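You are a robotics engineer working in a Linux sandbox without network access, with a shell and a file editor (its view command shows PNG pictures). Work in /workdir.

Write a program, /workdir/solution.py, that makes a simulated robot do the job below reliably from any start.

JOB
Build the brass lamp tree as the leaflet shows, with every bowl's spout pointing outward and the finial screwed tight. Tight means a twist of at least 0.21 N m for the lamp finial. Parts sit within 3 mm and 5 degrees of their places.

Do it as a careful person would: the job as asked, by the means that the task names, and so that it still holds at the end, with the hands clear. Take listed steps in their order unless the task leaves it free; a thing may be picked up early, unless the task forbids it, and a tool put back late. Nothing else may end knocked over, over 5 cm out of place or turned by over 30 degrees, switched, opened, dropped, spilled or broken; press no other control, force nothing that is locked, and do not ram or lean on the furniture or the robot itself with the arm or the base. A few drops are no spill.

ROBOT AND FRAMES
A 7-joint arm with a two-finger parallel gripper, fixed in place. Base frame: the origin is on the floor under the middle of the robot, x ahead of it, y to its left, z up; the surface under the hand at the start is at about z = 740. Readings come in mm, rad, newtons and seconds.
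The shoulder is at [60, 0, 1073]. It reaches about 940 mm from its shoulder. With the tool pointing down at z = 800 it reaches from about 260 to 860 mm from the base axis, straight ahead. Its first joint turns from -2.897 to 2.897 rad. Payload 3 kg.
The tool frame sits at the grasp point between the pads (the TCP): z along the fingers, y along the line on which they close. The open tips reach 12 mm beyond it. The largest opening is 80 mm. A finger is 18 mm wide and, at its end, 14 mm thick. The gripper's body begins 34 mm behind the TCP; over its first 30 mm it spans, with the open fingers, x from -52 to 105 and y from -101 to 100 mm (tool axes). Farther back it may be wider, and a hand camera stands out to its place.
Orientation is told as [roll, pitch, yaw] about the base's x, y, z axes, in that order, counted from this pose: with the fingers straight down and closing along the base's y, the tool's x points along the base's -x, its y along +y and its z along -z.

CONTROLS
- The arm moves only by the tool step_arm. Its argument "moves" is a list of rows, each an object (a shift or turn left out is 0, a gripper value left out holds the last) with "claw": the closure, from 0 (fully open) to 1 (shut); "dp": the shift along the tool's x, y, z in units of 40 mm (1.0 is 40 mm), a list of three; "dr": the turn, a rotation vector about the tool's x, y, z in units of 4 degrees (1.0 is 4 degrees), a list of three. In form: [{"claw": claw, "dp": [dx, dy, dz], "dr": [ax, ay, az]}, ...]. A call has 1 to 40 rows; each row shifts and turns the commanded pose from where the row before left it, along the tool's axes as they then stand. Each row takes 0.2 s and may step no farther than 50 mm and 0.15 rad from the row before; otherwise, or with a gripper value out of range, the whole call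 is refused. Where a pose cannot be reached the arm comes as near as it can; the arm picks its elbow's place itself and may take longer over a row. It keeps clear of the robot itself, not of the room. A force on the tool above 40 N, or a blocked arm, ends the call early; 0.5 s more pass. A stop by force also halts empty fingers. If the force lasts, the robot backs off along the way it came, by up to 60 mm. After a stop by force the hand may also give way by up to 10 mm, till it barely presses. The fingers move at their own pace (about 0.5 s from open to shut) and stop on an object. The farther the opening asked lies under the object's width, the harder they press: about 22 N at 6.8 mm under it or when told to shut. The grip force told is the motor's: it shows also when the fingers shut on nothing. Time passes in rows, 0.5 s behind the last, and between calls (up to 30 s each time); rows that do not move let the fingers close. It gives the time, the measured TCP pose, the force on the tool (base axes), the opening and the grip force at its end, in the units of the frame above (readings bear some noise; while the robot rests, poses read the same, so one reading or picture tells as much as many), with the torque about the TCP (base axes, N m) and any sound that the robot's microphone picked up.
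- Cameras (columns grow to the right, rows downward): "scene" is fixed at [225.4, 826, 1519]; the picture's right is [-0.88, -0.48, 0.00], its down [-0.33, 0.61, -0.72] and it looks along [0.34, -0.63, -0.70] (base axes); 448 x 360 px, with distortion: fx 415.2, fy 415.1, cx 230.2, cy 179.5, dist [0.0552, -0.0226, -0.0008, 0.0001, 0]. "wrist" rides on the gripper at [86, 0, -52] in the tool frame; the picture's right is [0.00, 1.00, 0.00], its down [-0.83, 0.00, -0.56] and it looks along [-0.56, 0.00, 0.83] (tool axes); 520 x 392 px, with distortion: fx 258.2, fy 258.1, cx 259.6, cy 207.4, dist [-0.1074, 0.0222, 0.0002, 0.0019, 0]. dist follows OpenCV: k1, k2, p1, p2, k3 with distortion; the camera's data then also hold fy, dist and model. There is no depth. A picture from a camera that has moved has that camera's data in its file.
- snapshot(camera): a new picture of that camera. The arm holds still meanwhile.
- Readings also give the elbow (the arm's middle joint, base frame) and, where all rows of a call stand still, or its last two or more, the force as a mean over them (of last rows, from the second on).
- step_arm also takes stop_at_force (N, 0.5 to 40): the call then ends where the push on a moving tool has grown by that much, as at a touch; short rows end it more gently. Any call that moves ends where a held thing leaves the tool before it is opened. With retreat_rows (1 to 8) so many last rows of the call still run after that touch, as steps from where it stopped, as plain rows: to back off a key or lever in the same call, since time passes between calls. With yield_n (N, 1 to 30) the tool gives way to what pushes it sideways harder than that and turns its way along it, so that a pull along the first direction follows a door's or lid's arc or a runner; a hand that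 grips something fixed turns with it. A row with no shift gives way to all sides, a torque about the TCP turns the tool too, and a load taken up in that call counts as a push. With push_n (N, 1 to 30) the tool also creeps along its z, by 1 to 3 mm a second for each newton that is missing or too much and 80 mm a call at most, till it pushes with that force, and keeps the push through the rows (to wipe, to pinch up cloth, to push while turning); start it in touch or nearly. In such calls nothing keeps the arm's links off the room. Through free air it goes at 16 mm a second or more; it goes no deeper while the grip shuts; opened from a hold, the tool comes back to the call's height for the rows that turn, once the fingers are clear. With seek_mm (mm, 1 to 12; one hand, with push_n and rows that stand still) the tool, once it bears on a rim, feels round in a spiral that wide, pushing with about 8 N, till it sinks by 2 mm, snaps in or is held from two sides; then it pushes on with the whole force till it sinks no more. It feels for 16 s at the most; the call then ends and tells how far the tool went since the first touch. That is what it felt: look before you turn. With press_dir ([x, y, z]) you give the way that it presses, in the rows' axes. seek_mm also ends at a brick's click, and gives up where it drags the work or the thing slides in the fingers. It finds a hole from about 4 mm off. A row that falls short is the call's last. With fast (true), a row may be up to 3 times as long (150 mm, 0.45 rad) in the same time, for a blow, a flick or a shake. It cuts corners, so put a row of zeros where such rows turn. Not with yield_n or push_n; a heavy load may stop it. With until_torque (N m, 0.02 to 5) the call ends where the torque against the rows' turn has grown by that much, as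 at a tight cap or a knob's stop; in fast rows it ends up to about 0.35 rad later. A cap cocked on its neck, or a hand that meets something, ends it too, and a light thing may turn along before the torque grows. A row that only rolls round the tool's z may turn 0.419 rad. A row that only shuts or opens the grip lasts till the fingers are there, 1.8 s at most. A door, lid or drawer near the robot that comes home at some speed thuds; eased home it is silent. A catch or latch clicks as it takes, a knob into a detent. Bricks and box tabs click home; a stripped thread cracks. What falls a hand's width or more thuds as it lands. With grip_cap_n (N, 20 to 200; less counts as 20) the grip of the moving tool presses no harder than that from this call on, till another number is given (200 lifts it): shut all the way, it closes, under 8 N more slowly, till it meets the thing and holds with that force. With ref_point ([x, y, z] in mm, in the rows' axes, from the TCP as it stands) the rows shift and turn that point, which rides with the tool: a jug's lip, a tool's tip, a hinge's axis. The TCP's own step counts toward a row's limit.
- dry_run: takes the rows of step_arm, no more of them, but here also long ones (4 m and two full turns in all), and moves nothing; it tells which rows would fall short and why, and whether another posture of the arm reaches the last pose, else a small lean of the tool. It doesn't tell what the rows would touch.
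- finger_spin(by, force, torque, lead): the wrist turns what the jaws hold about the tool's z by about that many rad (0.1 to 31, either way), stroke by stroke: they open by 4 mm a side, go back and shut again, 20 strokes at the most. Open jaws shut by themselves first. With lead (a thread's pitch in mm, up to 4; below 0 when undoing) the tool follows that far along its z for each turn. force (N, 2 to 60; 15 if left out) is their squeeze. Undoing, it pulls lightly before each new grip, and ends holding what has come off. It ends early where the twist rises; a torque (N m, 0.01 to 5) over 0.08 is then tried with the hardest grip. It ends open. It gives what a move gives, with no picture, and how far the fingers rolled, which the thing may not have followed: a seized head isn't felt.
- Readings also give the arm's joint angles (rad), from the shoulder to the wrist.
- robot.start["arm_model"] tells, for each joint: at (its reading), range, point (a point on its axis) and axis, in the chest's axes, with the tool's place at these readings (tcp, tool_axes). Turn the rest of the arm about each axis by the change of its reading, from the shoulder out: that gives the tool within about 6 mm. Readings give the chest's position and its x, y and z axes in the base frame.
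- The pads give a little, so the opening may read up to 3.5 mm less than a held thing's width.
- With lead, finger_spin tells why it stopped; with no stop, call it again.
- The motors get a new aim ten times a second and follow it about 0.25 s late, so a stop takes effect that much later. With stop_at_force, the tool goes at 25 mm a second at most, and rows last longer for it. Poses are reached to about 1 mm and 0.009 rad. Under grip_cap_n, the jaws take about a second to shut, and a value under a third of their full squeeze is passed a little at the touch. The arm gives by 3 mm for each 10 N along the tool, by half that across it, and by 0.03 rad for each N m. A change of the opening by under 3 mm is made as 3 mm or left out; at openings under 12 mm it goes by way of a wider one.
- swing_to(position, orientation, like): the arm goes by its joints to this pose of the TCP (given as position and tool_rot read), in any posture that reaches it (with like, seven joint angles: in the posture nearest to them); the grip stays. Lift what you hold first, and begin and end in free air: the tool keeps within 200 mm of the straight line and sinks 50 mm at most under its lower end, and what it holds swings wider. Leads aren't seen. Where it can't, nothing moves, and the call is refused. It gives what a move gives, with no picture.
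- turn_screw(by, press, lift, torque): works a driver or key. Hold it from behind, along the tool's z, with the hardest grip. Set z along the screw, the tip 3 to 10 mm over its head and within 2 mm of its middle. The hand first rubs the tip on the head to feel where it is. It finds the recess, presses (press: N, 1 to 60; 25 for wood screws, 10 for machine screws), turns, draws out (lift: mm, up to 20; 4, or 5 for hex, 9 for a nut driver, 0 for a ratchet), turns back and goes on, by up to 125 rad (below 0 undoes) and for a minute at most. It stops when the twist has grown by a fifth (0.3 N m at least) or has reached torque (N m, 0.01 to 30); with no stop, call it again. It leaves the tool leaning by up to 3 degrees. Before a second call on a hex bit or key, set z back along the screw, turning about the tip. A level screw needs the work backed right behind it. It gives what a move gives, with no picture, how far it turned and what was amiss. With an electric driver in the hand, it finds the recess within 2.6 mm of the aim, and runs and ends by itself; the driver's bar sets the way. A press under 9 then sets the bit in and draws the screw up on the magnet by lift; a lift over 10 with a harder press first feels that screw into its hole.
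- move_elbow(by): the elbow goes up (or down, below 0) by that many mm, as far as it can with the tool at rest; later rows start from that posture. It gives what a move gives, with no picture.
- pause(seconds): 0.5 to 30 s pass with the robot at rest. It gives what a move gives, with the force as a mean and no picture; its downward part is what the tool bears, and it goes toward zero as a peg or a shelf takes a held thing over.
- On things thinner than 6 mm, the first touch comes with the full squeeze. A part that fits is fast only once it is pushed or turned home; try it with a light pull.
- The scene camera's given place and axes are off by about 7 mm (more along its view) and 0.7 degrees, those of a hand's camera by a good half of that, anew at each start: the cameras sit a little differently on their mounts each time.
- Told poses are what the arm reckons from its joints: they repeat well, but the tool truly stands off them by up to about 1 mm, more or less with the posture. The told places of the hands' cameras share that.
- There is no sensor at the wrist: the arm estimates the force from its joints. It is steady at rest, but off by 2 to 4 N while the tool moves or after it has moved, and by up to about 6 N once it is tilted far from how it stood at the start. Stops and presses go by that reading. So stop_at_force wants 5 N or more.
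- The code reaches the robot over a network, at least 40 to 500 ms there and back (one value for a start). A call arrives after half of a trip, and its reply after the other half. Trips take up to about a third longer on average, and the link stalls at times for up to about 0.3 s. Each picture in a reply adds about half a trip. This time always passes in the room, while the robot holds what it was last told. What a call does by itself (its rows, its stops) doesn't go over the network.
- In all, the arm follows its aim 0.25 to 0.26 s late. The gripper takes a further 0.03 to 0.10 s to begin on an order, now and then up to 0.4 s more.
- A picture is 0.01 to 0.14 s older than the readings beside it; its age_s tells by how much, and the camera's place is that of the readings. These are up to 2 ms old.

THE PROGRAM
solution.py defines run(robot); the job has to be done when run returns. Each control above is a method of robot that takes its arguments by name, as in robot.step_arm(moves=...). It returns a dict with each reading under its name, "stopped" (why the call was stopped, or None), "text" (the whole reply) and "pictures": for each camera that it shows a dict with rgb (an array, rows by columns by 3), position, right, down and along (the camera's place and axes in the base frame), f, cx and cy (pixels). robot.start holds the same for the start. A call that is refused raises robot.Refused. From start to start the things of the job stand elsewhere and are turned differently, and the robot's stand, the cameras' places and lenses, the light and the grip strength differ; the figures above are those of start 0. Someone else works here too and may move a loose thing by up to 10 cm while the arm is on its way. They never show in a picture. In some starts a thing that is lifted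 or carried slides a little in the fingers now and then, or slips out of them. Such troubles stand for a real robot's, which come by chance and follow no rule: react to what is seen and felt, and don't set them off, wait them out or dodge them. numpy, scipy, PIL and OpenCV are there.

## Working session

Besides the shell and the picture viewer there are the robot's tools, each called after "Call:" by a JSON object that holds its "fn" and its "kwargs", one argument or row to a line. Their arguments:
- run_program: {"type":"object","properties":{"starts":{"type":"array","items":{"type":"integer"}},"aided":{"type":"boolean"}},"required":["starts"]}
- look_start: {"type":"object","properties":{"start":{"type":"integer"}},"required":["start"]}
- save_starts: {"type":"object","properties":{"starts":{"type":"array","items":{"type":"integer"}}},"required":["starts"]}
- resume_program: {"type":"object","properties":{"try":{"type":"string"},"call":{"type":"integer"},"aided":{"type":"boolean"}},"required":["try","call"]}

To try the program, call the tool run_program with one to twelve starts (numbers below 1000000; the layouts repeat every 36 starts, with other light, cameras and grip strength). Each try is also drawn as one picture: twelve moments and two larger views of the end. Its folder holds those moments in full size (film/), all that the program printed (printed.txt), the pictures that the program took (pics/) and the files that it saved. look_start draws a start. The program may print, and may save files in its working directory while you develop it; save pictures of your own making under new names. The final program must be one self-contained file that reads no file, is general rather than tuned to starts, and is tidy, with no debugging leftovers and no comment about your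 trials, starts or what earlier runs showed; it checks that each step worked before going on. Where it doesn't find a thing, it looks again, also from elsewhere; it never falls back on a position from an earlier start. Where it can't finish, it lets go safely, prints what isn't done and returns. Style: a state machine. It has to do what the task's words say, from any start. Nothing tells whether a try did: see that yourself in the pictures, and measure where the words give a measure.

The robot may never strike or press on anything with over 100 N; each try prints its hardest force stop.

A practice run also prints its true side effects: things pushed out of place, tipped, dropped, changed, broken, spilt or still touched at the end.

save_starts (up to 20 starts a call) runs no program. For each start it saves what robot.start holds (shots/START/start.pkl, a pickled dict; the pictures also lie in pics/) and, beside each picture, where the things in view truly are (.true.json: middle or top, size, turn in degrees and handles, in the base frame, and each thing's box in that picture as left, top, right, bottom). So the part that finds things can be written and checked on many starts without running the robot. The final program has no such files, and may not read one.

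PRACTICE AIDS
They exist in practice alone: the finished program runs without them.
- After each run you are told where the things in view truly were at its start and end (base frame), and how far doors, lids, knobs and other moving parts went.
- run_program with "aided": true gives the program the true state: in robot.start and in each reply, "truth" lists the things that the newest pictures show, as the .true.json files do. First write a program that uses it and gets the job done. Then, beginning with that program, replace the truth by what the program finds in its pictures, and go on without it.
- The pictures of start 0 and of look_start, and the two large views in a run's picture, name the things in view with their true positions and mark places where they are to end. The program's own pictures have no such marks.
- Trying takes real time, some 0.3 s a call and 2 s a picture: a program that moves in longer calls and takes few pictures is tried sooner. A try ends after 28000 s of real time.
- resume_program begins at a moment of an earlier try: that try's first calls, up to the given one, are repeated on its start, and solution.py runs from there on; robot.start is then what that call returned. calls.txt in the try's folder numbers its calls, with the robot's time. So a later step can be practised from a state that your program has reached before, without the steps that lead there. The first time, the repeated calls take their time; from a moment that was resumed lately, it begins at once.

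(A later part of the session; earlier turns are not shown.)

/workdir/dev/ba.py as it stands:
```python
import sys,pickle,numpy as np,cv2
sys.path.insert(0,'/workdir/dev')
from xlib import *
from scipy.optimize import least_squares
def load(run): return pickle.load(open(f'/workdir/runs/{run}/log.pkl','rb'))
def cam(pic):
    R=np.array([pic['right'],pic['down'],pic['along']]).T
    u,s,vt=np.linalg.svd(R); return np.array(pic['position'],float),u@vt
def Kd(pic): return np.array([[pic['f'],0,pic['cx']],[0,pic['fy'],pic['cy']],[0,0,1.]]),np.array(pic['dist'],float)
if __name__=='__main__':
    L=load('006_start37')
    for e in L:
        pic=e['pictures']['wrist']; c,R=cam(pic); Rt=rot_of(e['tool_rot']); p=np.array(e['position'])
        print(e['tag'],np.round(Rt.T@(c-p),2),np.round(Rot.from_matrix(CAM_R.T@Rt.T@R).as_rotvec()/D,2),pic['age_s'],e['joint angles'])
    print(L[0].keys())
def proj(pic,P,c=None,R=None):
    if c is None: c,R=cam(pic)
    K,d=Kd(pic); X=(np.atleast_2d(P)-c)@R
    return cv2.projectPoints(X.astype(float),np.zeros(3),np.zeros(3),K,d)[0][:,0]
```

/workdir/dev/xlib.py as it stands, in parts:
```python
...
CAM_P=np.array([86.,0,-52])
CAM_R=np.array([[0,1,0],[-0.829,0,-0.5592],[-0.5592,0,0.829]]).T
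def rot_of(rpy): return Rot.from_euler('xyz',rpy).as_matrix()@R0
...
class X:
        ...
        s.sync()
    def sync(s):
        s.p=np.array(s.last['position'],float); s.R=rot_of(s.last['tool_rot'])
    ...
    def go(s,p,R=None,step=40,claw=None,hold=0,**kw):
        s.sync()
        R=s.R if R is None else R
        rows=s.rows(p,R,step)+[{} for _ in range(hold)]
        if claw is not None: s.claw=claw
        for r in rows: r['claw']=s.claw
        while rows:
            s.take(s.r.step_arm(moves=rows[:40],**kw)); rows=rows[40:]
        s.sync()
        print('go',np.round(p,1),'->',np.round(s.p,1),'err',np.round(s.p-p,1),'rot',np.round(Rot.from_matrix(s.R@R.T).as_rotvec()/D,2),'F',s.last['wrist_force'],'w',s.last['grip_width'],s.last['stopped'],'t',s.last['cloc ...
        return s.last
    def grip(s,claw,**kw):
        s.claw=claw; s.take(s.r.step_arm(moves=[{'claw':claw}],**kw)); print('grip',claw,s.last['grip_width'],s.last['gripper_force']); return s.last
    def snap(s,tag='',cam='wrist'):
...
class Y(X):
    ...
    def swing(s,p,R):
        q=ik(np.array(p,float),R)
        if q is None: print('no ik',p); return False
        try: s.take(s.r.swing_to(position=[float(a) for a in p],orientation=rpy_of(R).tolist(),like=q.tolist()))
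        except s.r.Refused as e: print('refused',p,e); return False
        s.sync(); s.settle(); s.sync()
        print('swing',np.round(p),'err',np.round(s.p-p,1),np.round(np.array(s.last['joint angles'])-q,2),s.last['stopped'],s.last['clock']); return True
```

Call:
{"fn": "run_program", "kwargs": {
  "starts": [10,38,7],
  "aided": true
}}

```text
start 10: the program ran to its end; ended at 297 s after 209 calls; force stops 0; side effects: none; picture: runs/009_start10/film.png
truly, at the start (base frame, mm): lamp tree foot middle [612.0, -6.0, 842.0], turned -180.0 degrees; brass lamp bowl middle [483.0, 495.0, 749.0], turned 163.0 degrees; brass lamp bowl middle [465.0, 110.0, 753.0], turned 107.0 degrees; brass lamp bowl middle [402.0, 361.0, 753.0], turned -134.0 degrees; brass lamp bowl middle [418.0, 249.0, 753.0], turned 65.0 degrees; copper lamp bowl middle [512.0, -177.0, 759.0], turned -82.0 degrees; copper lamp bowl middle [450.0, -188.0, 748.0], turned -125.0 degrees; copper lamp bowl middle [450.0, -299.0, 748.0], turned -178.0 degrees; copper lamp bowl middle [385.0, -133.0, 753.0], turned 37.0 degrees; wide lamp cross middle [657.0, 333.0, 769.0], turned -1.0 degrees; lamp stem middle [688.0, -152.0, 781.0], turned 163.0 degrees; narrow lamp cross middle [587.0, -308.0, 768.0], turned -89.0 degrees; lamp finial middle [748.0, -85.0, 754.0], turned -84.0 degrees; copper bowl board middle [605.0, -285.0, 748.0], turned -90.0 degrees
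truly, at the end (base frame, mm): lamp tree foot middle [612.0, -6.0, 842.0], turned -180.0 degrees; brass lamp bowl middle [483.0, 495.0, 749.0], turned 163.0 degrees; brass lamp bowl middle [375.0, 87.0, 753.0], turned 107.0 degrees; brass lamp bowl middle [402.0, 361.0, 753.0], turned -134.0 degrees; brass lamp bowl middle [418.0, 249.0, 753.0], turned 65.0 degrees; copper lamp bowl middle [512.0, -177.0, 759.0], turned -82.0 degrees; copper lamp bowl middle [450.0, -188.0, 748.0], turned -125.0 degrees; copper lamp bowl middle [450.0, -299.0, 748.0], turned -178.0 degrees; copper lamp bowl middle [385.0, -133.0, 753.0], turned 37.0 degrees; wide lamp cross middle [657.0, 333.0, 769.0], turned -1.0 degrees; lamp stem middle [688.0, -152.0, 781.0], turned 163.0 degrees; narrow lamp cross middle [587.0, -308.0, 768.0], turned -89.0 degrees; lamp finial middle [748.0, -85.0, 754.0], turned -84.0 degrees; copper bowl board middle [605.0, -285.0, 748.0], turned -90.0 degrees
3.5 374.  900. ] -> [413.5 373.4 900. ] err [ 0.  -0.6  0. ] rot [0. 0. 0.] F [2.3, 0.5, -0.9] w 79.6 None t 241.2 []
swing [399. 364. 900.] err [-0.2 -0.2 -0.2] [-0.08 -0.    0.08  0.   -0.01 -0.01  0.01] None 246.2
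go [398.6 364.2 801.2] -> [398.7 364.1 801.5] err [ 0.1 -0.1  0.3] rot [0.02 0.02 0.04] F [0.7, 1.4, 0.9] w 79.6 None t 248.0 []
go [398.7 364.1 900. ] -> [398.7 364.2 899.7] err [ 0.   0.1 -0.3] rot [-0.08  0.07 -0.02] F [0.6, -0.9, -2.0] w 79.6 None t 251.0 []
no ik [np.float64(387.54913478828047), np.float64(370.54736151928927), 900]
swing [441. 373. 900.] err [-0.5  0.1  0.2] [-0.07 -0.    0.08  0.   -0.03 -0.01  0.02] None 254.2
go [441.1 372.6 812.8] -> [441.8 372.3 812.9] err [ 0.7 -0.3  0.1] rot [-0.21  0.04  0.18] F [3.4, 0.8, -0.4] w 79.6 None t 256.0 []
go [ 441.8  372.3 1000. ] -> [441.1 372.2 999.8] err [-0.7 -0.1 -0.2] rot [ 0.11 -0.21 -0.03] F [2.8, -0.9, -1.9] w 79.6 None t 259.4 []
swing [ 423. -149. 1000.] err [ 0.  -0.2  0.1] [ 0.22 -0.   -0.22 -0.   -0.01  0.    0.  ] None 265.3
go [ 423.3 -148.7  778.3] -> [ 423.2 -148.   777.8] err [-0.1  0.7 -0.5] rot [0.03 0.08 0.03] F [2.2, 0.3, 0.6] w 79.6 None t 267.7 []
go [ 423.2 -148.   900. ] -> [ 423.2 -148.8  900.3] err [ 0.  -0.8  0.3] rot [-0.02 -0.05  0.  ] F [1.3, -1.5, -2.3] w 79.6 None t 270.8 []
swing [ 401. -139.  900.] err [ 0.1  0.3 -0.4] [ 0.03  0.   -0.04 -0.   -0.02  0.    0.02] None 274.2
go [ 400.8 -139.5  798.4] -> [ 400.7 -139.4  798.4] err [-0.1  0.1  0. ] rot [-0.02 -0.2  -0.14] F [1.6, 0.0, 1.4] w 79.6 None t 276.0 []
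go [ 400.7 -139.4  900. ] -> [ 400.3 -139.8  899.4] err [-0.4 -0.4 -0.6] rot [-0.04 -0.11  0.  ] F [1.1, 0.9, -2.4] w 79.6 None t 278.9 []
swing [ 387. -129.  900.] err [-0.2  0.   0. ] [ 0.05 -0.   -0.05  0.   -0.01 -0.01  0.01] None 284.1
go [ 386.8 -128.6  801.2] -> [ 386.9 -128.8  800.8] err [ 0.1 -0.2 -0.4] rot [ 0.08 -0.03 -0.02] F [0.5, 0.1, 1.2] w 79.6 None t 285.8 []
go [ 386.9 -128.8  900. ] -> [ 386.7 -128.5  900. ] err [-0.2  0.3  0. ] rot [-0.16  0.07 -0.06] F [-0.1, 0.0, -0.9] w 79.6 None t 288.8 []
no ik [np.float64(388.6766395418213), np.float64(-116.07481347143235), 900]
swing [ 410. -165.  900.] err [-0.2  0.4 -0.1] [-0. -0.  0.  0.  0. -0.  0.] None 292.1
go [ 410.  -165.3  812.8] -> [ 410.3 -165.9  812.4] err [ 0.3 -0.6 -0.4] rot [-0.01 -0.01 -0.03] F [1.6, 1.7, 0.7] w 79.6 None t 293.8 []
go [ 410.3 -165.9 1000. ] -> [ 410.3 -165.4 1000.5] err [0.  0.5 0.5] rot [-0.14 -0.11  0.  ] F [0.7, -0.3, -1.0] w 79.6 None t 297.2 []

start 38: the program ran to its end; ended at 129 s after 107 calls; force stops 0; side effects: none; picture: runs/009_start38/film.png
truly, at the start (base frame, mm): lamp tree foot middle [580.0, -423.0, 842.0], turned 45.0 degrees; brass lamp bowl middle [684.0, -43.0, 753.0], turned 167.0 degrees; brass lamp bowl middle [574.0, -107.0, 753.0], turned 130.0 degrees; brass lamp bowl middle [603.0, 26.0, 753.0], turned -121.0 degrees; brass lamp bowl middle [648.0, -216.0, 759.0], turned -114.0 degrees; copper lamp bowl middle [406.0, -440.0, 750.0], turned -165.0 degrees; copper lamp bowl middle [205.0, -676.0, 752.0], turned 41.0 degrees; copper lamp bowl middle [342.0, -403.0, 753.0], turned -108.0 degrees; copper lamp bowl middle [245.0, -470.0, 753.0], turned -79.0 degrees; wide lamp cross middle [813.0, -255.0, 769.0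], turned -90.0 degrees; lamp stem middle [466.0, -558.0, 781.0], turned 74.0 degrees; narrow lamp cross middle [399.0, -728.0, 768.0], turned -119.0 degrees; lamp finial middle [495.0, -641.0, 782.0], turned 43.0 degrees; copper bowl board middle [378.0, -634.0, 748.0], turned -137.0 degrees
truly, at the end (base frame, mm): lamp tree foot middle [580.0, -423.0, 842.0], turned 45.0 degrees; brass lamp bowl middle [684.0, -43.0, 753.0], turned 167.0 degrees; brass lamp bowl middle [574.0, -107.0, 753.0], turned 130.0 degrees; brass lamp bowl middle [603.0, 26.0, 753.0], turned -121.0 degrees; brass lamp bowl middle [648.0, -216.0, 759.0], turned -114.0 degrees; copper lamp bowl middle [406.0, -440.0, 750.0], turned -165.0 degrees; copper lamp bowl middle [205.0, -676.0, 752.0], turned 41.0 degrees; copper lamp bowl middle [342.0, -403.0, 753.0], turned -108.0 degrees; copper lamp bowl middle [245.0, -470.0, 753.0], turned -79.0 degrees; wide lamp cross middle [813.0, -255.0, 769.0], turned -90.0 degrees; lamp stem middle [466.0, -558.0, 781.0], turned 74.0 degrees; narrow lamp cross middle [399.0, -728.0, 768.0], turned -119.0 degrees; lamp finial middle [495.0, -641.0, 782.0], turned 43.0 degrees; copper bowl board middle [378.0, -634.0, 748.0], turned -137.0 degrees; lamp tree leaflet middle [794.0, -625.0, 873.0], turned -136.0 degrees
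0.7, -0.7] w 80.1 None t 75.9 []
swing [ 540.  -35. 1050.] err [-0.4  0.1 -0.1] [-0.39  0.    0.39  0.   -0.01  0.    0.01] None 80.6
go [ 539.6  -34.6 1049.2] -> [ 540.5  -34.7 1049.6] err [ 0.9 -0.1  0.4] rot [-0.11 -0.03 -0.08] F [-1.1, -1.1, -1.0] w 80.1 None t 81.8 []
swing [ 470. -571. 1000.] err [ 0.8  0.5 -0.5] [ 0.02  0.   -0.02  0.    0.01 -0.   -0.01] None 86.8
go [ 469.7 -570.8  836.8] -> [ 468.3 -571.2  837.9] err [-1.4 -0.4  1.1] rot [-0.11 -0.03  0.05] F [0.2, 1.3, -2.2] w 80.1 None t 89.6 []
go [ 468.3 -571.2  900. ] -> [ 468.7 -571.2  900.2] err [0.4 0.  0.2] rot [0. 0. 0.] F [1.0, -1.3, -1.4] w 80.1 None t 92.1 []
swing [ 464. -551.  900.] err [-0.4  0.   0.1] [ 0.03 -0.   -0.03  0.    0.03 -0.01 -0.03] None 94.8
go [ 463.9 -550.7  837.8] -> [ 464.3 -551.1  837.8] err [ 0.4 -0.4 -0. ] rot [ 0.03  0.01 -0.41] F [-0.3, 1.4, -1.2] w 80.1 None t 96.2 []
go [ 464.3 -551.1  900. ] -> [ 463.7 -551.   900. ] err [-0.6  0.1  0. ] rot [0. 0. 0.] F [1.1, 1.6, -3.0] w 80.1 None t 98.6 []
swing [ 469. -519.  900.] err [ 0.1 -0.5  0. ] [ 0.04  0.   -0.04  0.    0.03 -0.01 -0.02] None 102.0
go [ 468.7 -519.4  842.2] -> [ 469.  -519.   842.8] err [0.3 0.4 0.6] rot [-0.   -0.33 -0.24] F [1.5, -1.0, 1.9] w 80.1 None t 103.4 []
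go [ 469. -519. 1000.] -> [ 468.4 -518.7  999.7] err [-0.6  0.3 -0.3] rot [ 0.05 -0.05  0.15] F [2.3, -1.8, -1.3] w 80.1 None t 106.1 []
swing [ 500. -653. 1000.] err [ 0.1 -0.3  0.3] [-0.    0.01  0.   -0.01  0.    0.01 -0.  ] None 110.2
go [ 500.4 -653.1  837.8] -> [ 500.5 -653.3  837.3] err [ 0.1 -0.2 -0.5] rot [-0.2   0.16 -0.05] F [-1.0, 0.5, -2.9] w 80.1 None t 112.2 []
go [ 500.5 -653.3  900. ] -> [ 500.2 -653.6  899.8] err [-0.3 -0.3 -0.2] rot [0. 0. 0.] F [-1.7, -0.2, -1.0] w 80.1 None t 114.5 []
swing [ 489. -637.  900.] err [-0.1 -0.1 -0.2] [ 0.    0.   -0.01 -0.    0.01  0.   -0.01] None 117.5
go [ 488.9 -636.6  838.8] -> [ 488.6 -636.8  839.4] err [-0.3 -0.2  0.6] rot [ 0.07 -0.09 -0.05] F [1.0, 0.3, -0.7] w 80.1 None t 118.9 []
go [ 488.6 -636.8  900. ] -> [ 489.  -635.9  900.1] err [0.4 0.9 0.1] rot [0. 0. 0.] F [0.6, -0.2, 0.0] w 80.1 None t 121.5 []
swing [ 458. -630.  900.] err [-0.1 -0.3  0. ] [-0.01 -0.    0.01  0.   -0.01 -0.01  0.01] None 124.7
go [ 457.8 -630.4  843.2] -> [ 458.4 -630.2  843.2] err [0.6 0.2 0. ] rot [ 0.07 -0.11 -0.03] F [0.8, 0.3, -1.3] w 80.1 None t 126.1 []
go [ 458.4 -630.2 1000. ] -> [ 457.8 -629.7  999.3] err [-0.6  0.5 -0.7] rot [0.06 0.04 0.03] F [0.9, -1.1, 0.0] w 80.1 None t 128.9 []

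start 7: the program ran to its end; ended at 164 s after 125 calls; force stops 0; side effects: none; picture: runs/009_start7/film.png
truly, at the start (base frame, mm): lamp tree foot middle [641.0, 50.0, 842.0], turned -51.0 degrees; brass lamp bowl middle [417.0, 369.0, 753.0], turned -127.0 degrees; brass lamp bowl middle [477.0, 163.0, 749.0], turned 7.0 degrees; brass lamp bowl middle [523.0, 437.0, 759.0], turned -80.0 degrees; brass lamp bowl middle [386.0, 218.0, 753.0], turned 173.0 degrees; copper lamp bowl middle [512.0, -177.0, 759.0], turned -82.0 degrees; copper lamp bowl middle [452.0, -429.0, 749.0], turned -85.0 degrees; copper lamp bowl middle [445.0, -188.0, 753.0], turned 88.0 degrees; copper lamp bowl middle [409.0, -316.0, 753.0], turned -86.0 degrees; wide lamp cross middle [686.0, 388.0, 769.0], turned -88.0 degrees; lamp stem middle [637.0, -102.0, 765.0], turned 43.0 degrees; narrow lamp cross middle [717.0, -404.0, 768.0], turned -136.0 degrees; lamp finial middle [610.0, -185.0, 771.0], turned -126.0 degrees; copper bowl board middle [605.0, -285.0, 748.0], turned -90.0 degrees
truly, at the end (base frame, mm): lamp tree foot middle [641.0, 50.0, 842.0], turned -51.0 degrees; brass lamp bowl middle [417.0, 369.0, 753.0], turned -127.0 degrees; brass lamp bowl middle [477.0, 163.0, 749.0], turned 7.0 degrees; brass lamp bowl middle [523.0, 437.0, 759.0], turned -80.0 degrees; brass lamp bowl middle [386.0, 218.0, 753.0], turned 173.0 degrees; copper lamp bowl middle [512.0, -177.0, 759.0], turned -82.0 degrees; copper lamp bowl middle [445.0, -188.0, 753.0], turned 88.0 degrees; copper lamp bowl middle [409.0, -316.0, 753.0], turned -86.0 degrees; wide lamp cross middle [686.0, 388.0, 769.0], turned -88.0 degrees; lamp stem middle [637.0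, -102.0, 765.0], turned 43.0 degrees; narrow lamp cross middle [717.0, -404.0, 768.0], turned -136.0 degrees; lamp finial middle [669.0, -228.0, 768.0], turned -41.0 degrees; brass bowl board middle [620.0, 332.0, 748.0], turned -88.0 degrees; lamp tree leaflet middle [884.0, -47.0, 873.0], turned -94.0 degrees; copper bowl board middle [605.0, -285.0, 748.0], turned -90.0 degrees
None t 104.9 []
go [ 628.2 -190.4  900. ] -> [ 627.9 -191.5  900.2] err [-0.3 -1.1  0.2] rot [0. 0. 0.] F [0.5, 0.1, -0.2] w 79.7 None t 107.6 []
swing [ 617. -179.  900.] err [-0.4  0.1 -0.3] [-0.01  0.    0.01  0.   -0.01 -0.    0.01] None 111.5
go [ 617.1 -178.7  821.2] -> [ 617.6 -178.5  821.4] err [0.5 0.2 0.2] rot [ 0.28  0.02 -0.05] F [0.1, 0.0, 1.3] w 79.7 None t 113.0 []
go [ 617.6 -178.5  900. ] -> [ 616.7 -178.2  899.7] err [-0.9  0.3 -0.3] rot [0. 0. 0.] F [0.4, 0.5, -0.2] w 79.7 None t 115.5 []
swing [ 610. -185.  900.] err [ 0.4 -0.   0.4] [ 0.04 -0.   -0.04  0.    0.03 -0.   -0.02] None 120.8
go [ 610.4 -185.5  822.1] -> [ 609.9 -185.6  821.2] err [-0.5 -0.1 -0.9] rot [ 0.01 -0.14 -0.07] F [1.1, 0.2, 0.6] w 79.7 None t 122.3 []
go [ 609.9 -185.6  900. ] -> [ 609.9 -185.2  899.9] err [ 0.   0.4 -0.1] rot [ 0.08 -0.    0.02] F [-0.3, 0.5, 2.4] w 79.7 None t 124.8 []
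swing [ 606. -197.  900.] err [ 0.1 -0.2  0.1] [-0.02  0.    0.02 -0.   -0.02 -0.    0.01] None 131.2
go [ 606.  -196.8  827. ] -> [ 606.3 -196.4  827. ] err [0.3 0.4 0. ] rot [ 0.06 -0.24  0.11] F [-0.8, 1.1, -0.3] w 79.7 None t 132.7 []
go [ 606.3 -196.4 1000. ] -> [ 605.8 -196.6  999.7] err [-0.5 -0.2 -0.3] rot [0. 0. 0.] F [0.6, -0.2, 0.9] w 79.7 None t 135.9 []
go [ 605.8 -196.6 1050. ] -> [ 605.6 -196.7 1050.2] err [-0.2 -0.1  0.2] rot [0. 0. 0.] F [-1.6, -0.2, 0.1] w 79.7 None t 136.9 []
swing [ 606.   47. 1050.] err [-0.1  0.3 -0.5] [-0.02  0.    0.02 -0.   -0.01  0.01  0.01] None 141.7
go [605.7  47.  963.1] -> [606.3  46.4 963.5] err [ 0.6 -0.6  0.4] rot [-0.03 -0.17 -0.19] F [0.0, 0.0, 2.3] w 79.7 None t 143.3 []
go [ 606.3   46.4 1050. ] -> [ 605.9   46.6 1049.6] err [-0.4  0.2 -0.4] rot [0.04 0.06 0.03] F [0.6, 0.0, 0.9] w 79.7 None t 146.1 []
swing [ 653.   62. 1050.] err [-0.1 -0.1 -0.1] [ 0.07 -0.   -0.07  0.    0.01 -0.   -0.  ] None 149.5
go [653.   62.  969.6] -> [652.9  62.1 970.1] err [-0.1  0.1  0.5] rot [ 0.06 -0.06  0.  ] F [-1.3, 0.7, 0.8] w 79.7 None t 151.2 []
go [ 652.9   62.1 1050. ] -> [ 652.6   62.2 1049.9] err [-0.3  0.1 -0.1] rot [-0.04  0.04  0.  ] F [0.6, 0.1, 0.8] w 79.7 None t 153.7 []
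swing [ 587.   75. 1050.] err [-0.1  0.1  0. ] [-0.04  0.    0.04  0.    0.01 -0.01 -0.  ] None 158.9
go [587.   75.3 896.6] -> [586.8  74.4 897. ] err [-0.2 -0.9  0.4] rot [-0.18  0.17 -0.07] F [-0.2, -0.4, 0.9] w 79.7 None t 160.8 []
go [586.8  74.4 997. ] -> [586.4  75.1 996.6] err [-0.4  0.7 -0.4] rot [0.1  0.21 0.  ] F [-0.6, 0.8, 3.7] w 79.7 None t 163.6 []
```

```bash
cd /workdir/dev; sed -i "s/print('go',/s.say('go',/; s/print('swing',/s.say('swing',/; s/print('grip',/s.say('grip',/" xlib.py; python3 - <<'E'
s=open('xlib.py').read()
s=s.replace("    def sync(s):","    def say(s,*a): print(*a,file=open('log.txt','a'))\n    def sync(s):",1)
open('xlib.py','w').write(s)
E
cat > t3.py <<'E'
from ba import *
from scipy.sparse import lil_matrix
def undist(pic,uv):
    K,d=Kd(pic); return cv2.undistortPointsIter(np.asarray(uv,float).reshape(-1,1,2),K,d,None,None,(3,30,1e-9))[:,0]
def tracks(L):
    sift=cv2.SIFT_create(contrastThreshold=0.012); F=[]
    for e in L:
        pic=e['pictures']['wrist']; g=cv2.cvtColor(pic['rgb'],cv2.COLOR_RGB2GRAY)
        m=np.full(g.shape,255,np.uint8); m[270:,:165]=0; m[270:,345:]=0
        k,d=sift.detectAndCompute(g,m); uv=np.array([a.pt for a in k])-0.25
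        F.append((uv,np.sqrt(d/d.sum(1,keepdims=True)).astype(np.float32),np.c_[undist(pic,uv),np.ones(len(uv))]))
    M=[]; bf=cv2.BFMatcher()
    for i in range(len(L)):
        for j in range(i):
            ci,Ri=cam(L[i]['pictures']['wrist']); cj,Rj=cam(L[j]['pictures']['wrist'])
            if np.linalg.norm(ci-cj)<30: continue
            mm=[(a.queryIdx,a.trainIdx) for a,b in bf.knnMatch(F[i][1],F[j][1],k=2) if a.distance<0.7*b.distance]
            if len(mm)<8: continue
            mm=np.array(mm); a=F[i][2][mm[:,0]]; b=F[j][2][mm[:,1]]
            r=epi(a@Ri.T,b@Rj.T,cj-ci); ok=np.abs(r)*258<8
            if ok.sum()>=8: M.append((i,j,F[i][0][mm[ok,0]],F[j][0][mm[ok,1]]))
    return M
def epi(a,b,t):
    a=a/np.linalg.norm(a,axis=1,keepdims=True); b=b/np.linalg.norm(b,axis=1,keepdims=True)
    n1=np.cross(t,a); n2=np.cross(t,b)
    return (n1*b).sum(1)/np.sqrt((n1**2).sum(1)+(n2**2).sum(1))
if __name__=='__main__':
  for run in ['009_start10','009_start38','009_start7']:
    L=[e for e in load(run) if e['tag']!='fingers']
    M=tracks(L); print(run,len(L),len(M),sum(len(m[2]) for m in M))
    pickle.dump(M,open(f'/tmp/{run}.m','wb'))
    pic0=L[0]['pictures']['wrist']
    offs=np.array([rot_of(e['tool_rot']).T@(cam(e['pictures']['wrist'])[0]-e['position']) for e in L]); print(' told offset',offs.mean(0).round(2),offs.std(0).round(2))
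    for mode in ['cam','tool','cam+intr']:
        base=[cam(e['pictures']['wrist']) if mode!='tool' else (np.array(e['position'])+rot_of(e['tool_rot'])@CAM_P,rot_of(e['tool_rot'])@CAM_R) for e in L]
        def res(x):
            pic=dict(pic0)
            if len(x)>6: pic['f']+=x[6]; pic['fy']+=x[6]; pic['cx']+=x[7]; pic['cy']+=x[8]; pic['dist']=pic['dist']+[x[9]/100,0,0,0,0]
            dR=Rot.from_rotvec(x[3:6]*D).as_matrix(); P=[(c+R@x[:3],R@dR) for c,R in base]
            return np.concatenate([epi(np.c_[undist(pic,a),np.ones(len(a))]@P[i][1].T,np.c_[undist(pic,b),np.ones(len(a))]@P[j][1].T,P[j][0]-P[i][0]) for i,j,a,b in M])*258
        s=least_squares(res,np.zeros(10 if 'intr' in mode else 6),loss='cauchy',f_scale=0.4)
        print(' ',mode,s.x.round(2),'med',np.median(np.abs(s.fun)).round(3),'cost',round(s.cost,1))
E
time python3 t3.py
```

```text
009_start10 32 54 1526
 told offset [ 8.612e+01  6.000e-02 -5.182e+01] [0.35 0.48 0.24]
  cam [-3.09 -0.34 -3.33 -0.32  0.78  0.1 ] med 0.356 cost 149.4
  tool [-2.52 -0.02 -3.92 -0.48  0.73  0.12] med 0.371 cost 151.0
  cam+intr [-3.63 -0.68 -3.49 -0.24  0.65  0.11  0.09 -1.07 -0.63  0.02] med 0.336 cost 147.4
009_start38 15 48 1152
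 told offset [ 86.17   0.28 -51.74] [0.34 0.45 0.19]
  cam [ 2.84 -1.9   2.93 -0.19  0.14  0.47] med 0.337 cost 99.0
  tool [ 2.82 -1.37  2.81 -0.28  0.1   0.48] med 0.28 cost 92.5
  cam+intr [ 1.63 -1.08  4.7   0.25 -0.1   0.57 -2.55 -2.06 -1.69  0.16] med 0.275 cost 93.3
009_start7 18 64 2401
 told offset [ 8.694e+01 -4.000e-02 -5.173e+01] [0.34 0.51 0.31]
  cam [-1.64 -1.82  6.29 -0.35 -0.26  0.04] med 0.198 cost 174.2
  tool [-2.59 -2.27  5.72 -0.64 -0.15  0.05] med 0.26 cost 185.7
  cam+intr [-1.56 -2.    5.37 -0.4  -0.25  0.04  0.67  0.13  0.1   0.11] med 0.203 cost 173.7
real	0m12.963s
user	0m20.133s
sys	0m0.762s
```

```bash
cd /workdir/dev; cat > t4.py <<'E'
from ba import *
ims=[]
L=[e for e in load('009_start10') if e['tag']=='fingers']
a=cv2.resize(L[0]['pictures']['wrist']['rgb'][260:,:,::-1],None,fx=3.5,fy=3.5,interpolation=cv2.INTER_CUBIC)
b=cv2.resize(L[2]['pictures']['wrist']['rgb'][260:,:,::-1],None,fx=3.5,fy=3.5,interpolation=cv2.INTER_CUBIC)
c=cv2.resize(L[4]['pictures']['wrist']['rgb'][260:,:,::-1],None,fx=3.5,fy=3.5,interpolation=cv2.INTER_CUBIC)
im=np.vstack([a,b,c]); im=(255*(im/255.)**0.7).astype(np.uint8)
cv2.imwrite('../v/a.png',im)
print([e['grip_width'] for e in L])
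E
python3 t4.py
```

```text
[80.0, 60.0, 40.0, 20.0, 0.0, 79.6]
```

View /workdir/v/a.png

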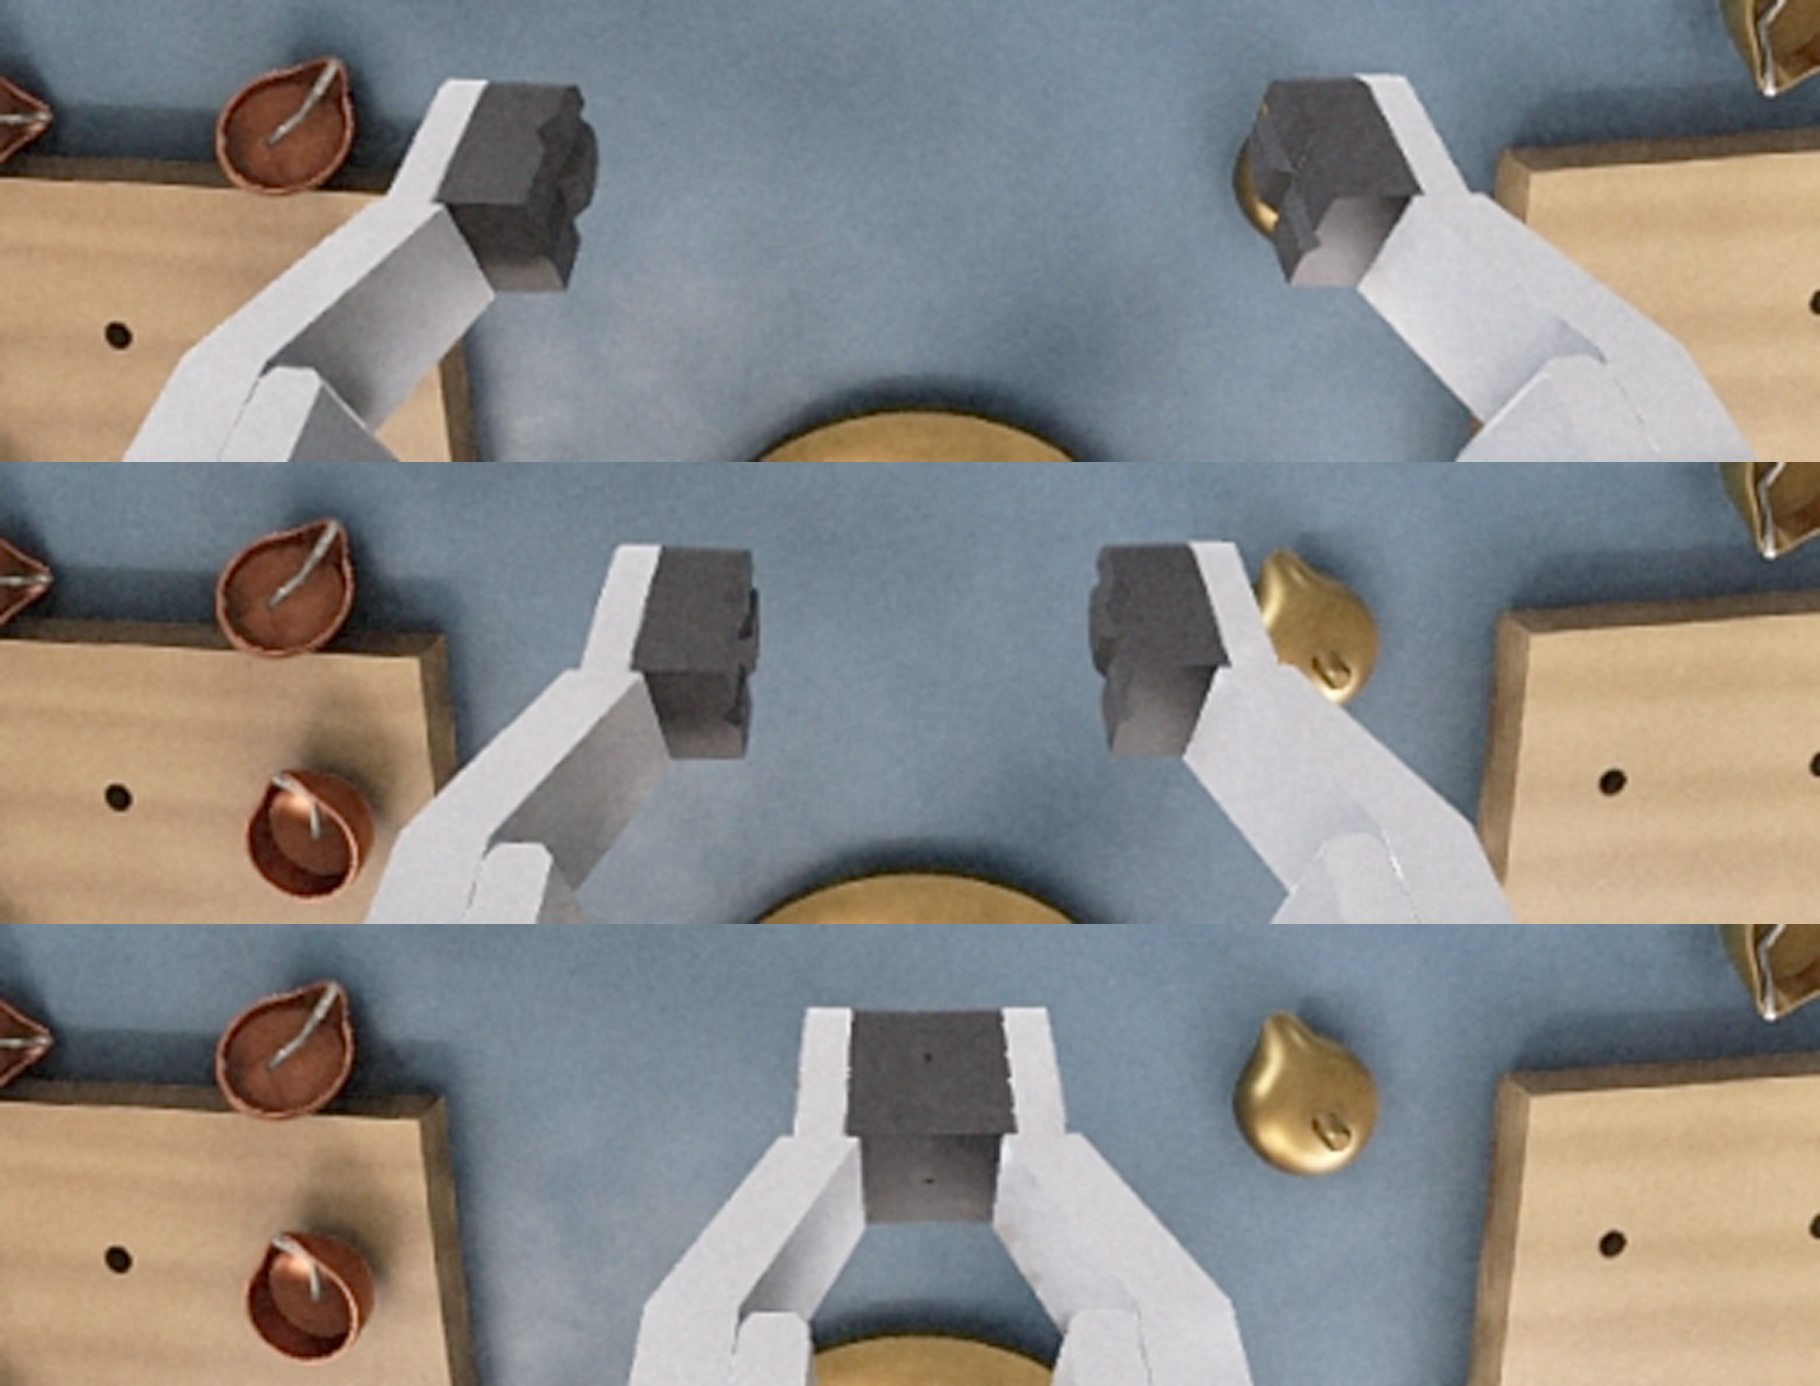

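```bash
cd /workdir/dev; cat > t5.py <<'E'
from ba import *
OFF={'009_start10':[-3.09,-0.34,-3.33,-0.32,0.78,0.1],'009_start38':[2.84,-1.9,2.93,-0.19,0.14,0.47],'009_start7':[-1.64,-1.82,6.29,-0.35,-0.26,0.04]}
def ortho(run,e,C,W,H,S=8,ax=None):
    """resample onto the vertical plane through C that faces the camera, grid in mm"""
    pic=e['pictures']['wrist']; c,R=cam(pic); x=np.array(OFF[run]); c=c+R@x[:3]; R=R@Rot.from_rotvec(x[3:]*D).as_matrix()
    d=np.array(C,float)-c; d/=np.linalg.norm(d); u=np.cross(d,[0,0,1]); u/=np.linalg.norm(u); v=np.cross(u,d)
    a,b=np.meshgrid(np.arange(-W*S,W*S)/S,-np.arange(-H*S,H*S)/S)
    P=np.array(C)+a[...,None]*u+b[...,None]*v
    uv=proj(pic,P.reshape(-1,3),c,R).reshape(*a.shape,2).astype(np.float32)
    im=cv2.remap(pic['rgb'][:,:,::-1],uv[...,0],uv[...,1],cv2.INTER_CUBIC)
    im=(255*(im/255.)**0.8).astype(np.uint8)
    for k in range(-W//10*10+10,W,10): cv2.line(im,((k+W)*S,0),((k+W)*S,10),(0,255,0),1)
    for k in range(-H//10*10+10,H,10): cv2.line(im,(0,(k+H)*S),(10,(k+H)*S),(0,255,0),1)
    cv2.putText(im,'%s el%d'%(e['tag'],np.degrees(np.arcsin(-d[2]))),(14,26),0,0.5,(0,255,0),1)
    return im
if __name__=='__main__':
    L10=load('009_start10'); L38=load('009_start38'); L7=load('009_start7')
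    def T(L,t): return [e for e in L if e['tag']==t]
    o=lambda r,e,C: ortho(r,e,C,32,32,7)
    ims=[o('009_start38',T(L38,'stem')[i],[466,-558,781]) for i in (0,2)]+[o('009_start38',T(L38,'finial')[i],[495,-641,782]) for i in (0,2)]
    ims+=[o('009_start10',T(L10,'brass')[i],[402,361,753]) for i in (0,2,3)]+[o('009_start10',T(L10,'copper')[3],[385,-133,753])]
    ims+=[o('009_start7',T(L7,'rod')[0],[641,50,925]),o('009_start7',T(L7,'rod')[2],[641,50,805]),o('009_start10',T(L10,'narrow')[1],[587,-308,768]),o('009_start10',T(L10,'narrow')[4],[587,-308,768])]
    cv2.imwrite('../v/a.png',np.vstack([np.hstack(ims[i:i+4]) for i in range(0,12,4)]))
E
python3 t5.py
```

```text
(no output)
```

View /workdir/v/a.png

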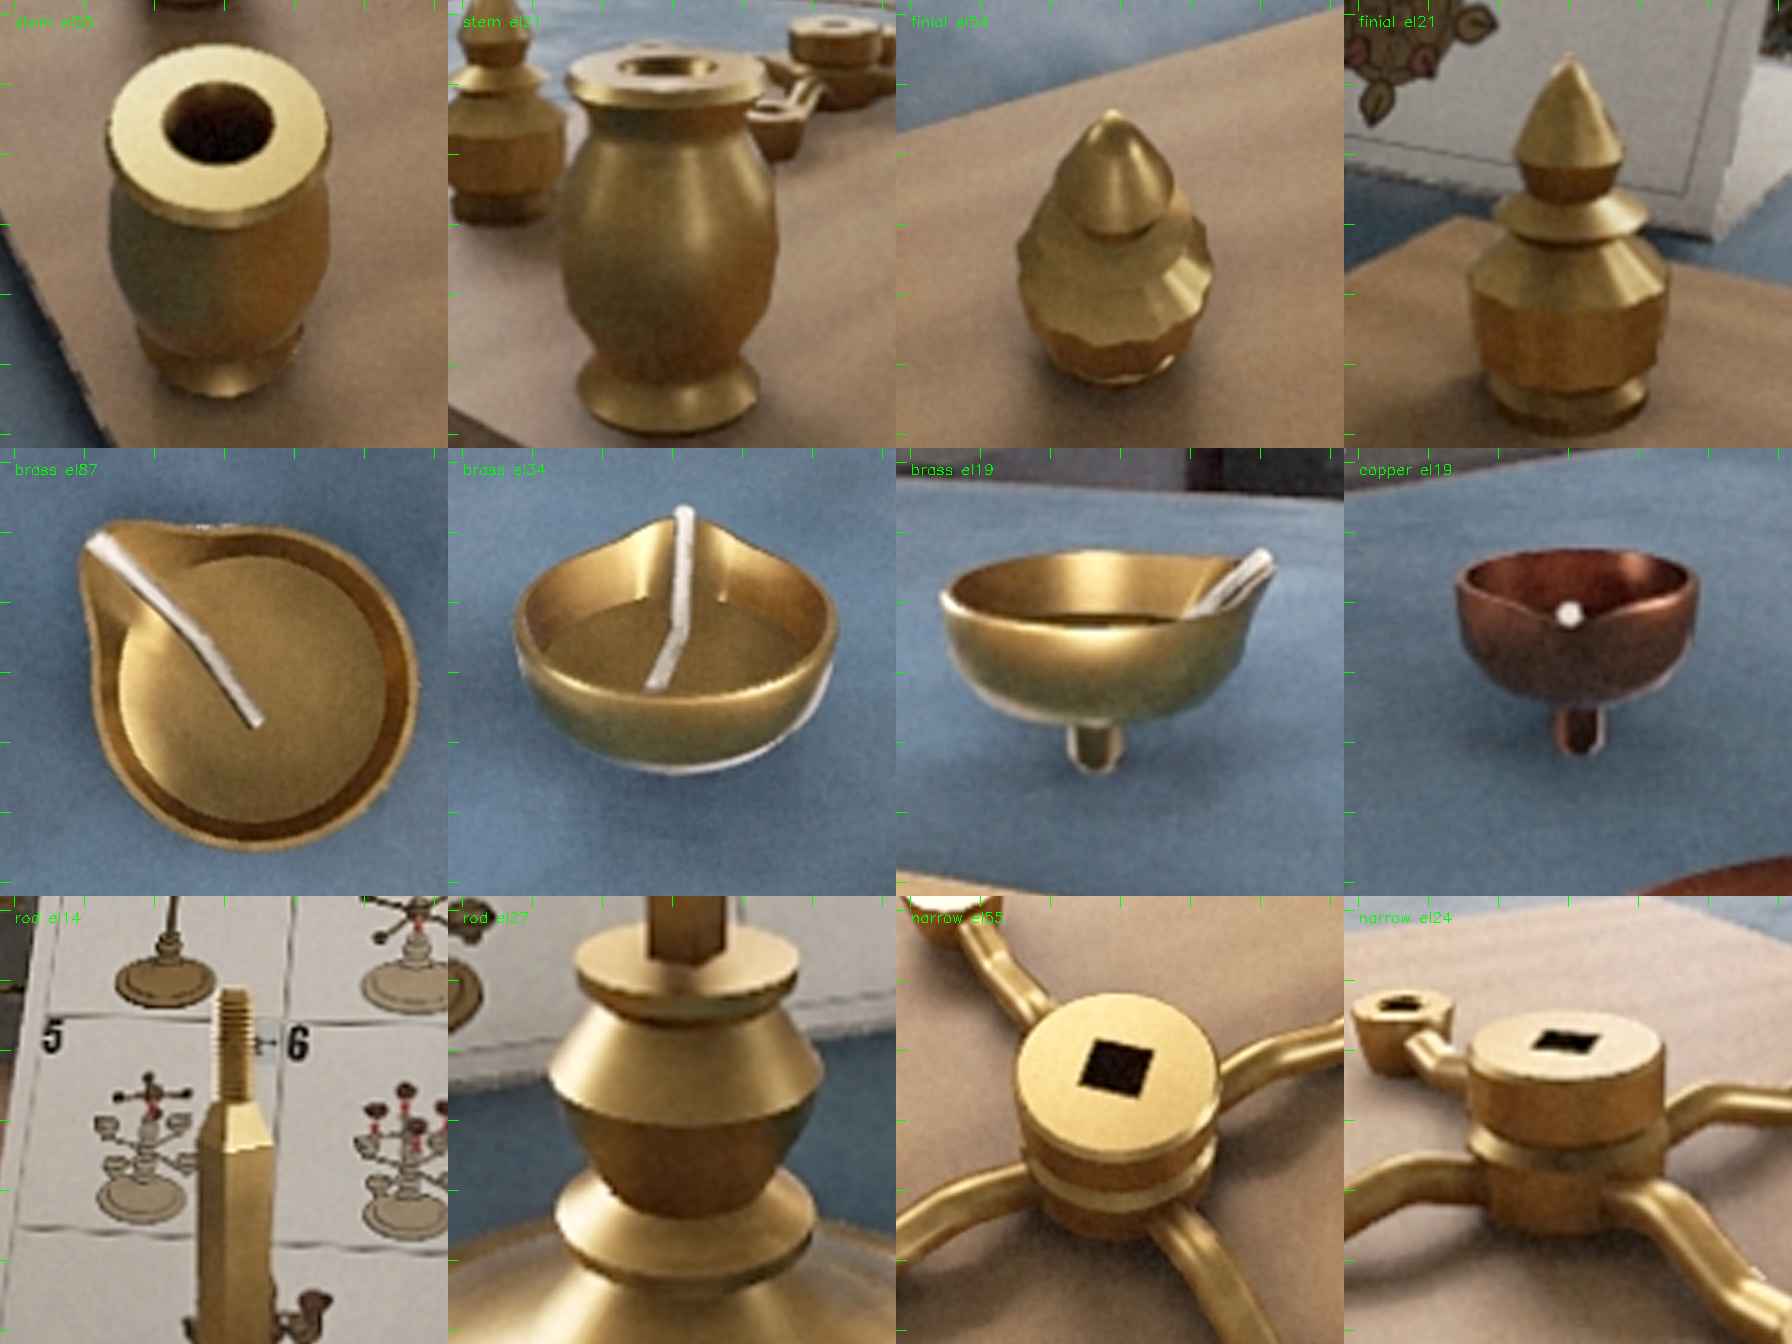

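```bash
cd /workdir/dev; cat > t6.py <<'E'
from ba import *
for run in ['009_start10','009_start38','009_start7']:
    L=load(run)[5:]; A=[];b=[];rr=[]
    for e in L:
        R=rot_of(e['tool_rot']); c,Rc=cam(e['pictures']['wrist'])
        A.append(np.c_[R,np.eye(3)]); b.append(c-e['position']); rr.append(Rot.from_matrix(CAM_R.T@R.T@Rc).as_rotvec()/D)
    A=np.vstack(A);b=np.concatenate(b); x=np.linalg.lstsq(A,b,rcond=None)[0]; r=(A@x-b).reshape(-1,3)
    print(run,x.round(2),r.std(0).round(2),np.mean(rr,0).round(3),np.std(rr,0).round(3))
    A2=[];b2=[]
    for e in L:
        R=rot_of(e['tool_rot']); c,Rc=cam(e['pictures']['wrist']); print(np.round(c-e['position']-R@[86.3,0,-51.7],1),np.round(e['position']),np.round(e['joint angles'],1)) if run=='009_start7' else 0
E
python3 t6.py
```

```text
009_start10 [ 8.643e+01 -1.000e-02 -5.200e+01  5.700e-01  3.500e-01 -2.200e-01] [0.17 0.13 0.13] [-0.229 -0.073  0.009] [0.087 0.052 0.051]
009_start38 [ 8.645e+01  1.000e-02 -5.197e+01  6.800e-01 -2.000e-02 -2.300e-01] [0.16 0.15 0.15] [-0.178 -0.028  0.067] [0.07  0.055 0.034]
009_start7 [ 8.646e+01  4.000e-02 -5.210e+01 -7.300e-01 -2.900e-01 -4.000e-01] [0.14 0.12 0.15] [-0.254 -0.057  0.033] [0.048 0.057 0.05 ]
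[-0.7 -0.2  0.1] [389.  28. 900.] [ 0.1 -0.   0.   2.6  0.   1.1 -0. ]
[-0.9 -0.5  0.2] [559.  43. 987.] [ 0.  -0.   0.   2.3  0.   0.8 -0. ]
[-1.  -0.5 -0.1] [619. -29. 987.] [-0.   0.1 -0.   2.1  0.   0.9 -1.4]
[-0.4 -0.4 -0. ] [697.  11. 993.] [-0.   0.3  0.   1.9 -0.1  0.9 -2.5]
[-0.6 -0.1 -0. ] [606. 124. 987.] [ 0.3  0.1 -0.1  2.1  0.   0.9  1.4]
[-0.6 -0.4 -0.3] [ 661.   52. 1032.] [ 0.1  0.6  0.   1.3 -0.   1.8  0. ]
[-0.7 -0.2 -0.3] [ 639.   71. 1032.] [ 0.2  0.2  0.1  1.9 -0.6  1.2 -1.1]
[-0.8 -0.2 -0. ] [470.  35. 989.] [ 0.1 -0.4  0.   2.8 -0.   0.4  0. ]
[-0.5 -0.   0. ] [ 476. -241. 1049.] [-0.4  0.  -0.1  2.1  0.   1.4  0. ]
[-0.7  0.   0. ] [ 539.   41. 1049.] [-0.1  0.   0.2  2.1 -0.   1.4  0. ]
[-0.9 -0.3  0. ] [ 429.  308. 1049.] [ 0.2  0.   0.5  2.1 -0.   1.4  0. ]
[-0.8 -0.4  0. ] [ 646. -198.  808.] [-0.3  0.9 -0.   1.4  0.   1.4 -0. ]
[-1.1 -0.4 -0. ] [ 628. -190.  818.] [-0.3  0.5  0.   2.  -0.   0.6  0. ]
[-0.9 -0.3 -0.1] [ 618. -178.  821.] [-0.4  0.5  0.   2.1  0.3  0.4 -1.4]
[-1.  -0.1  0.1] [ 610. -186.  821.] [-0.2  0.5 -0.2  2.2 -0.7  0.1  1.2]
[-0.7 -0.6 -0. ] [ 606. -196.  827.] [-0.5  0.5  0.1  2.   0.6  0.8 -2.2]
[-1.1 -0.2  0.1] [606.  46. 964.] [ 0.1  0.1  0.   2.6 -0.  -0.   0. ]
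[-1.1 -0.6 -0.1] [653.  62. 970.] [ 0.1  0.2 -0.   2.2  0.5  0.5 -1.1]
[-1.  -0.1 -0.1] [587.  74. 897.] [ 0.1  0.2  0.   2.4 -1.6  0.3  2. ]
```

```bash
cd /workdir/dev
cat > t7.py <<'E'
from ba import *
ims=[]
def feats(rgb):
    f=cv2.GaussianBlur(rgb.astype(np.float32),(0,0),0.7)+8; l=np.log(f)
    y=l[...,1]-l[...,2]; r=l[...,0]-l[...,1]; w=l[...,0]-l[...,2]
    return y,r,w
P=[[e for e in load('009_start10') if e['tag']=='survey'][0]['pictures']['wrist'],[e for e in load('009_start7') if e['tag']=='survey'][2]['pictures']['wrist'],pickle.load(open('../shots/26/start.pkl','rb'))['pictures']['wrist'],pickle.load(open('../shots/17/start.pkl','rb'))['pictures']['wrist']]
for p in P:
    y,r,w=feats(p['rgb'])
    cm=lambda a,lo,hi: cv2.applyColorMap(np.clip((a-lo)/(hi-lo)*255,0,255).astype(np.uint8),cv2.COLORMAP_TURBO)
    ims.append(np.hstack([p['rgb'][:,:,::-1],cm(y,-0.4,1.0),cm(r,-0.4,0.8)])[30:360])
cv2.imwrite('../v/a.png',np.vstack(ims))
E
python3 t7.py
```

```text
(no output)
```

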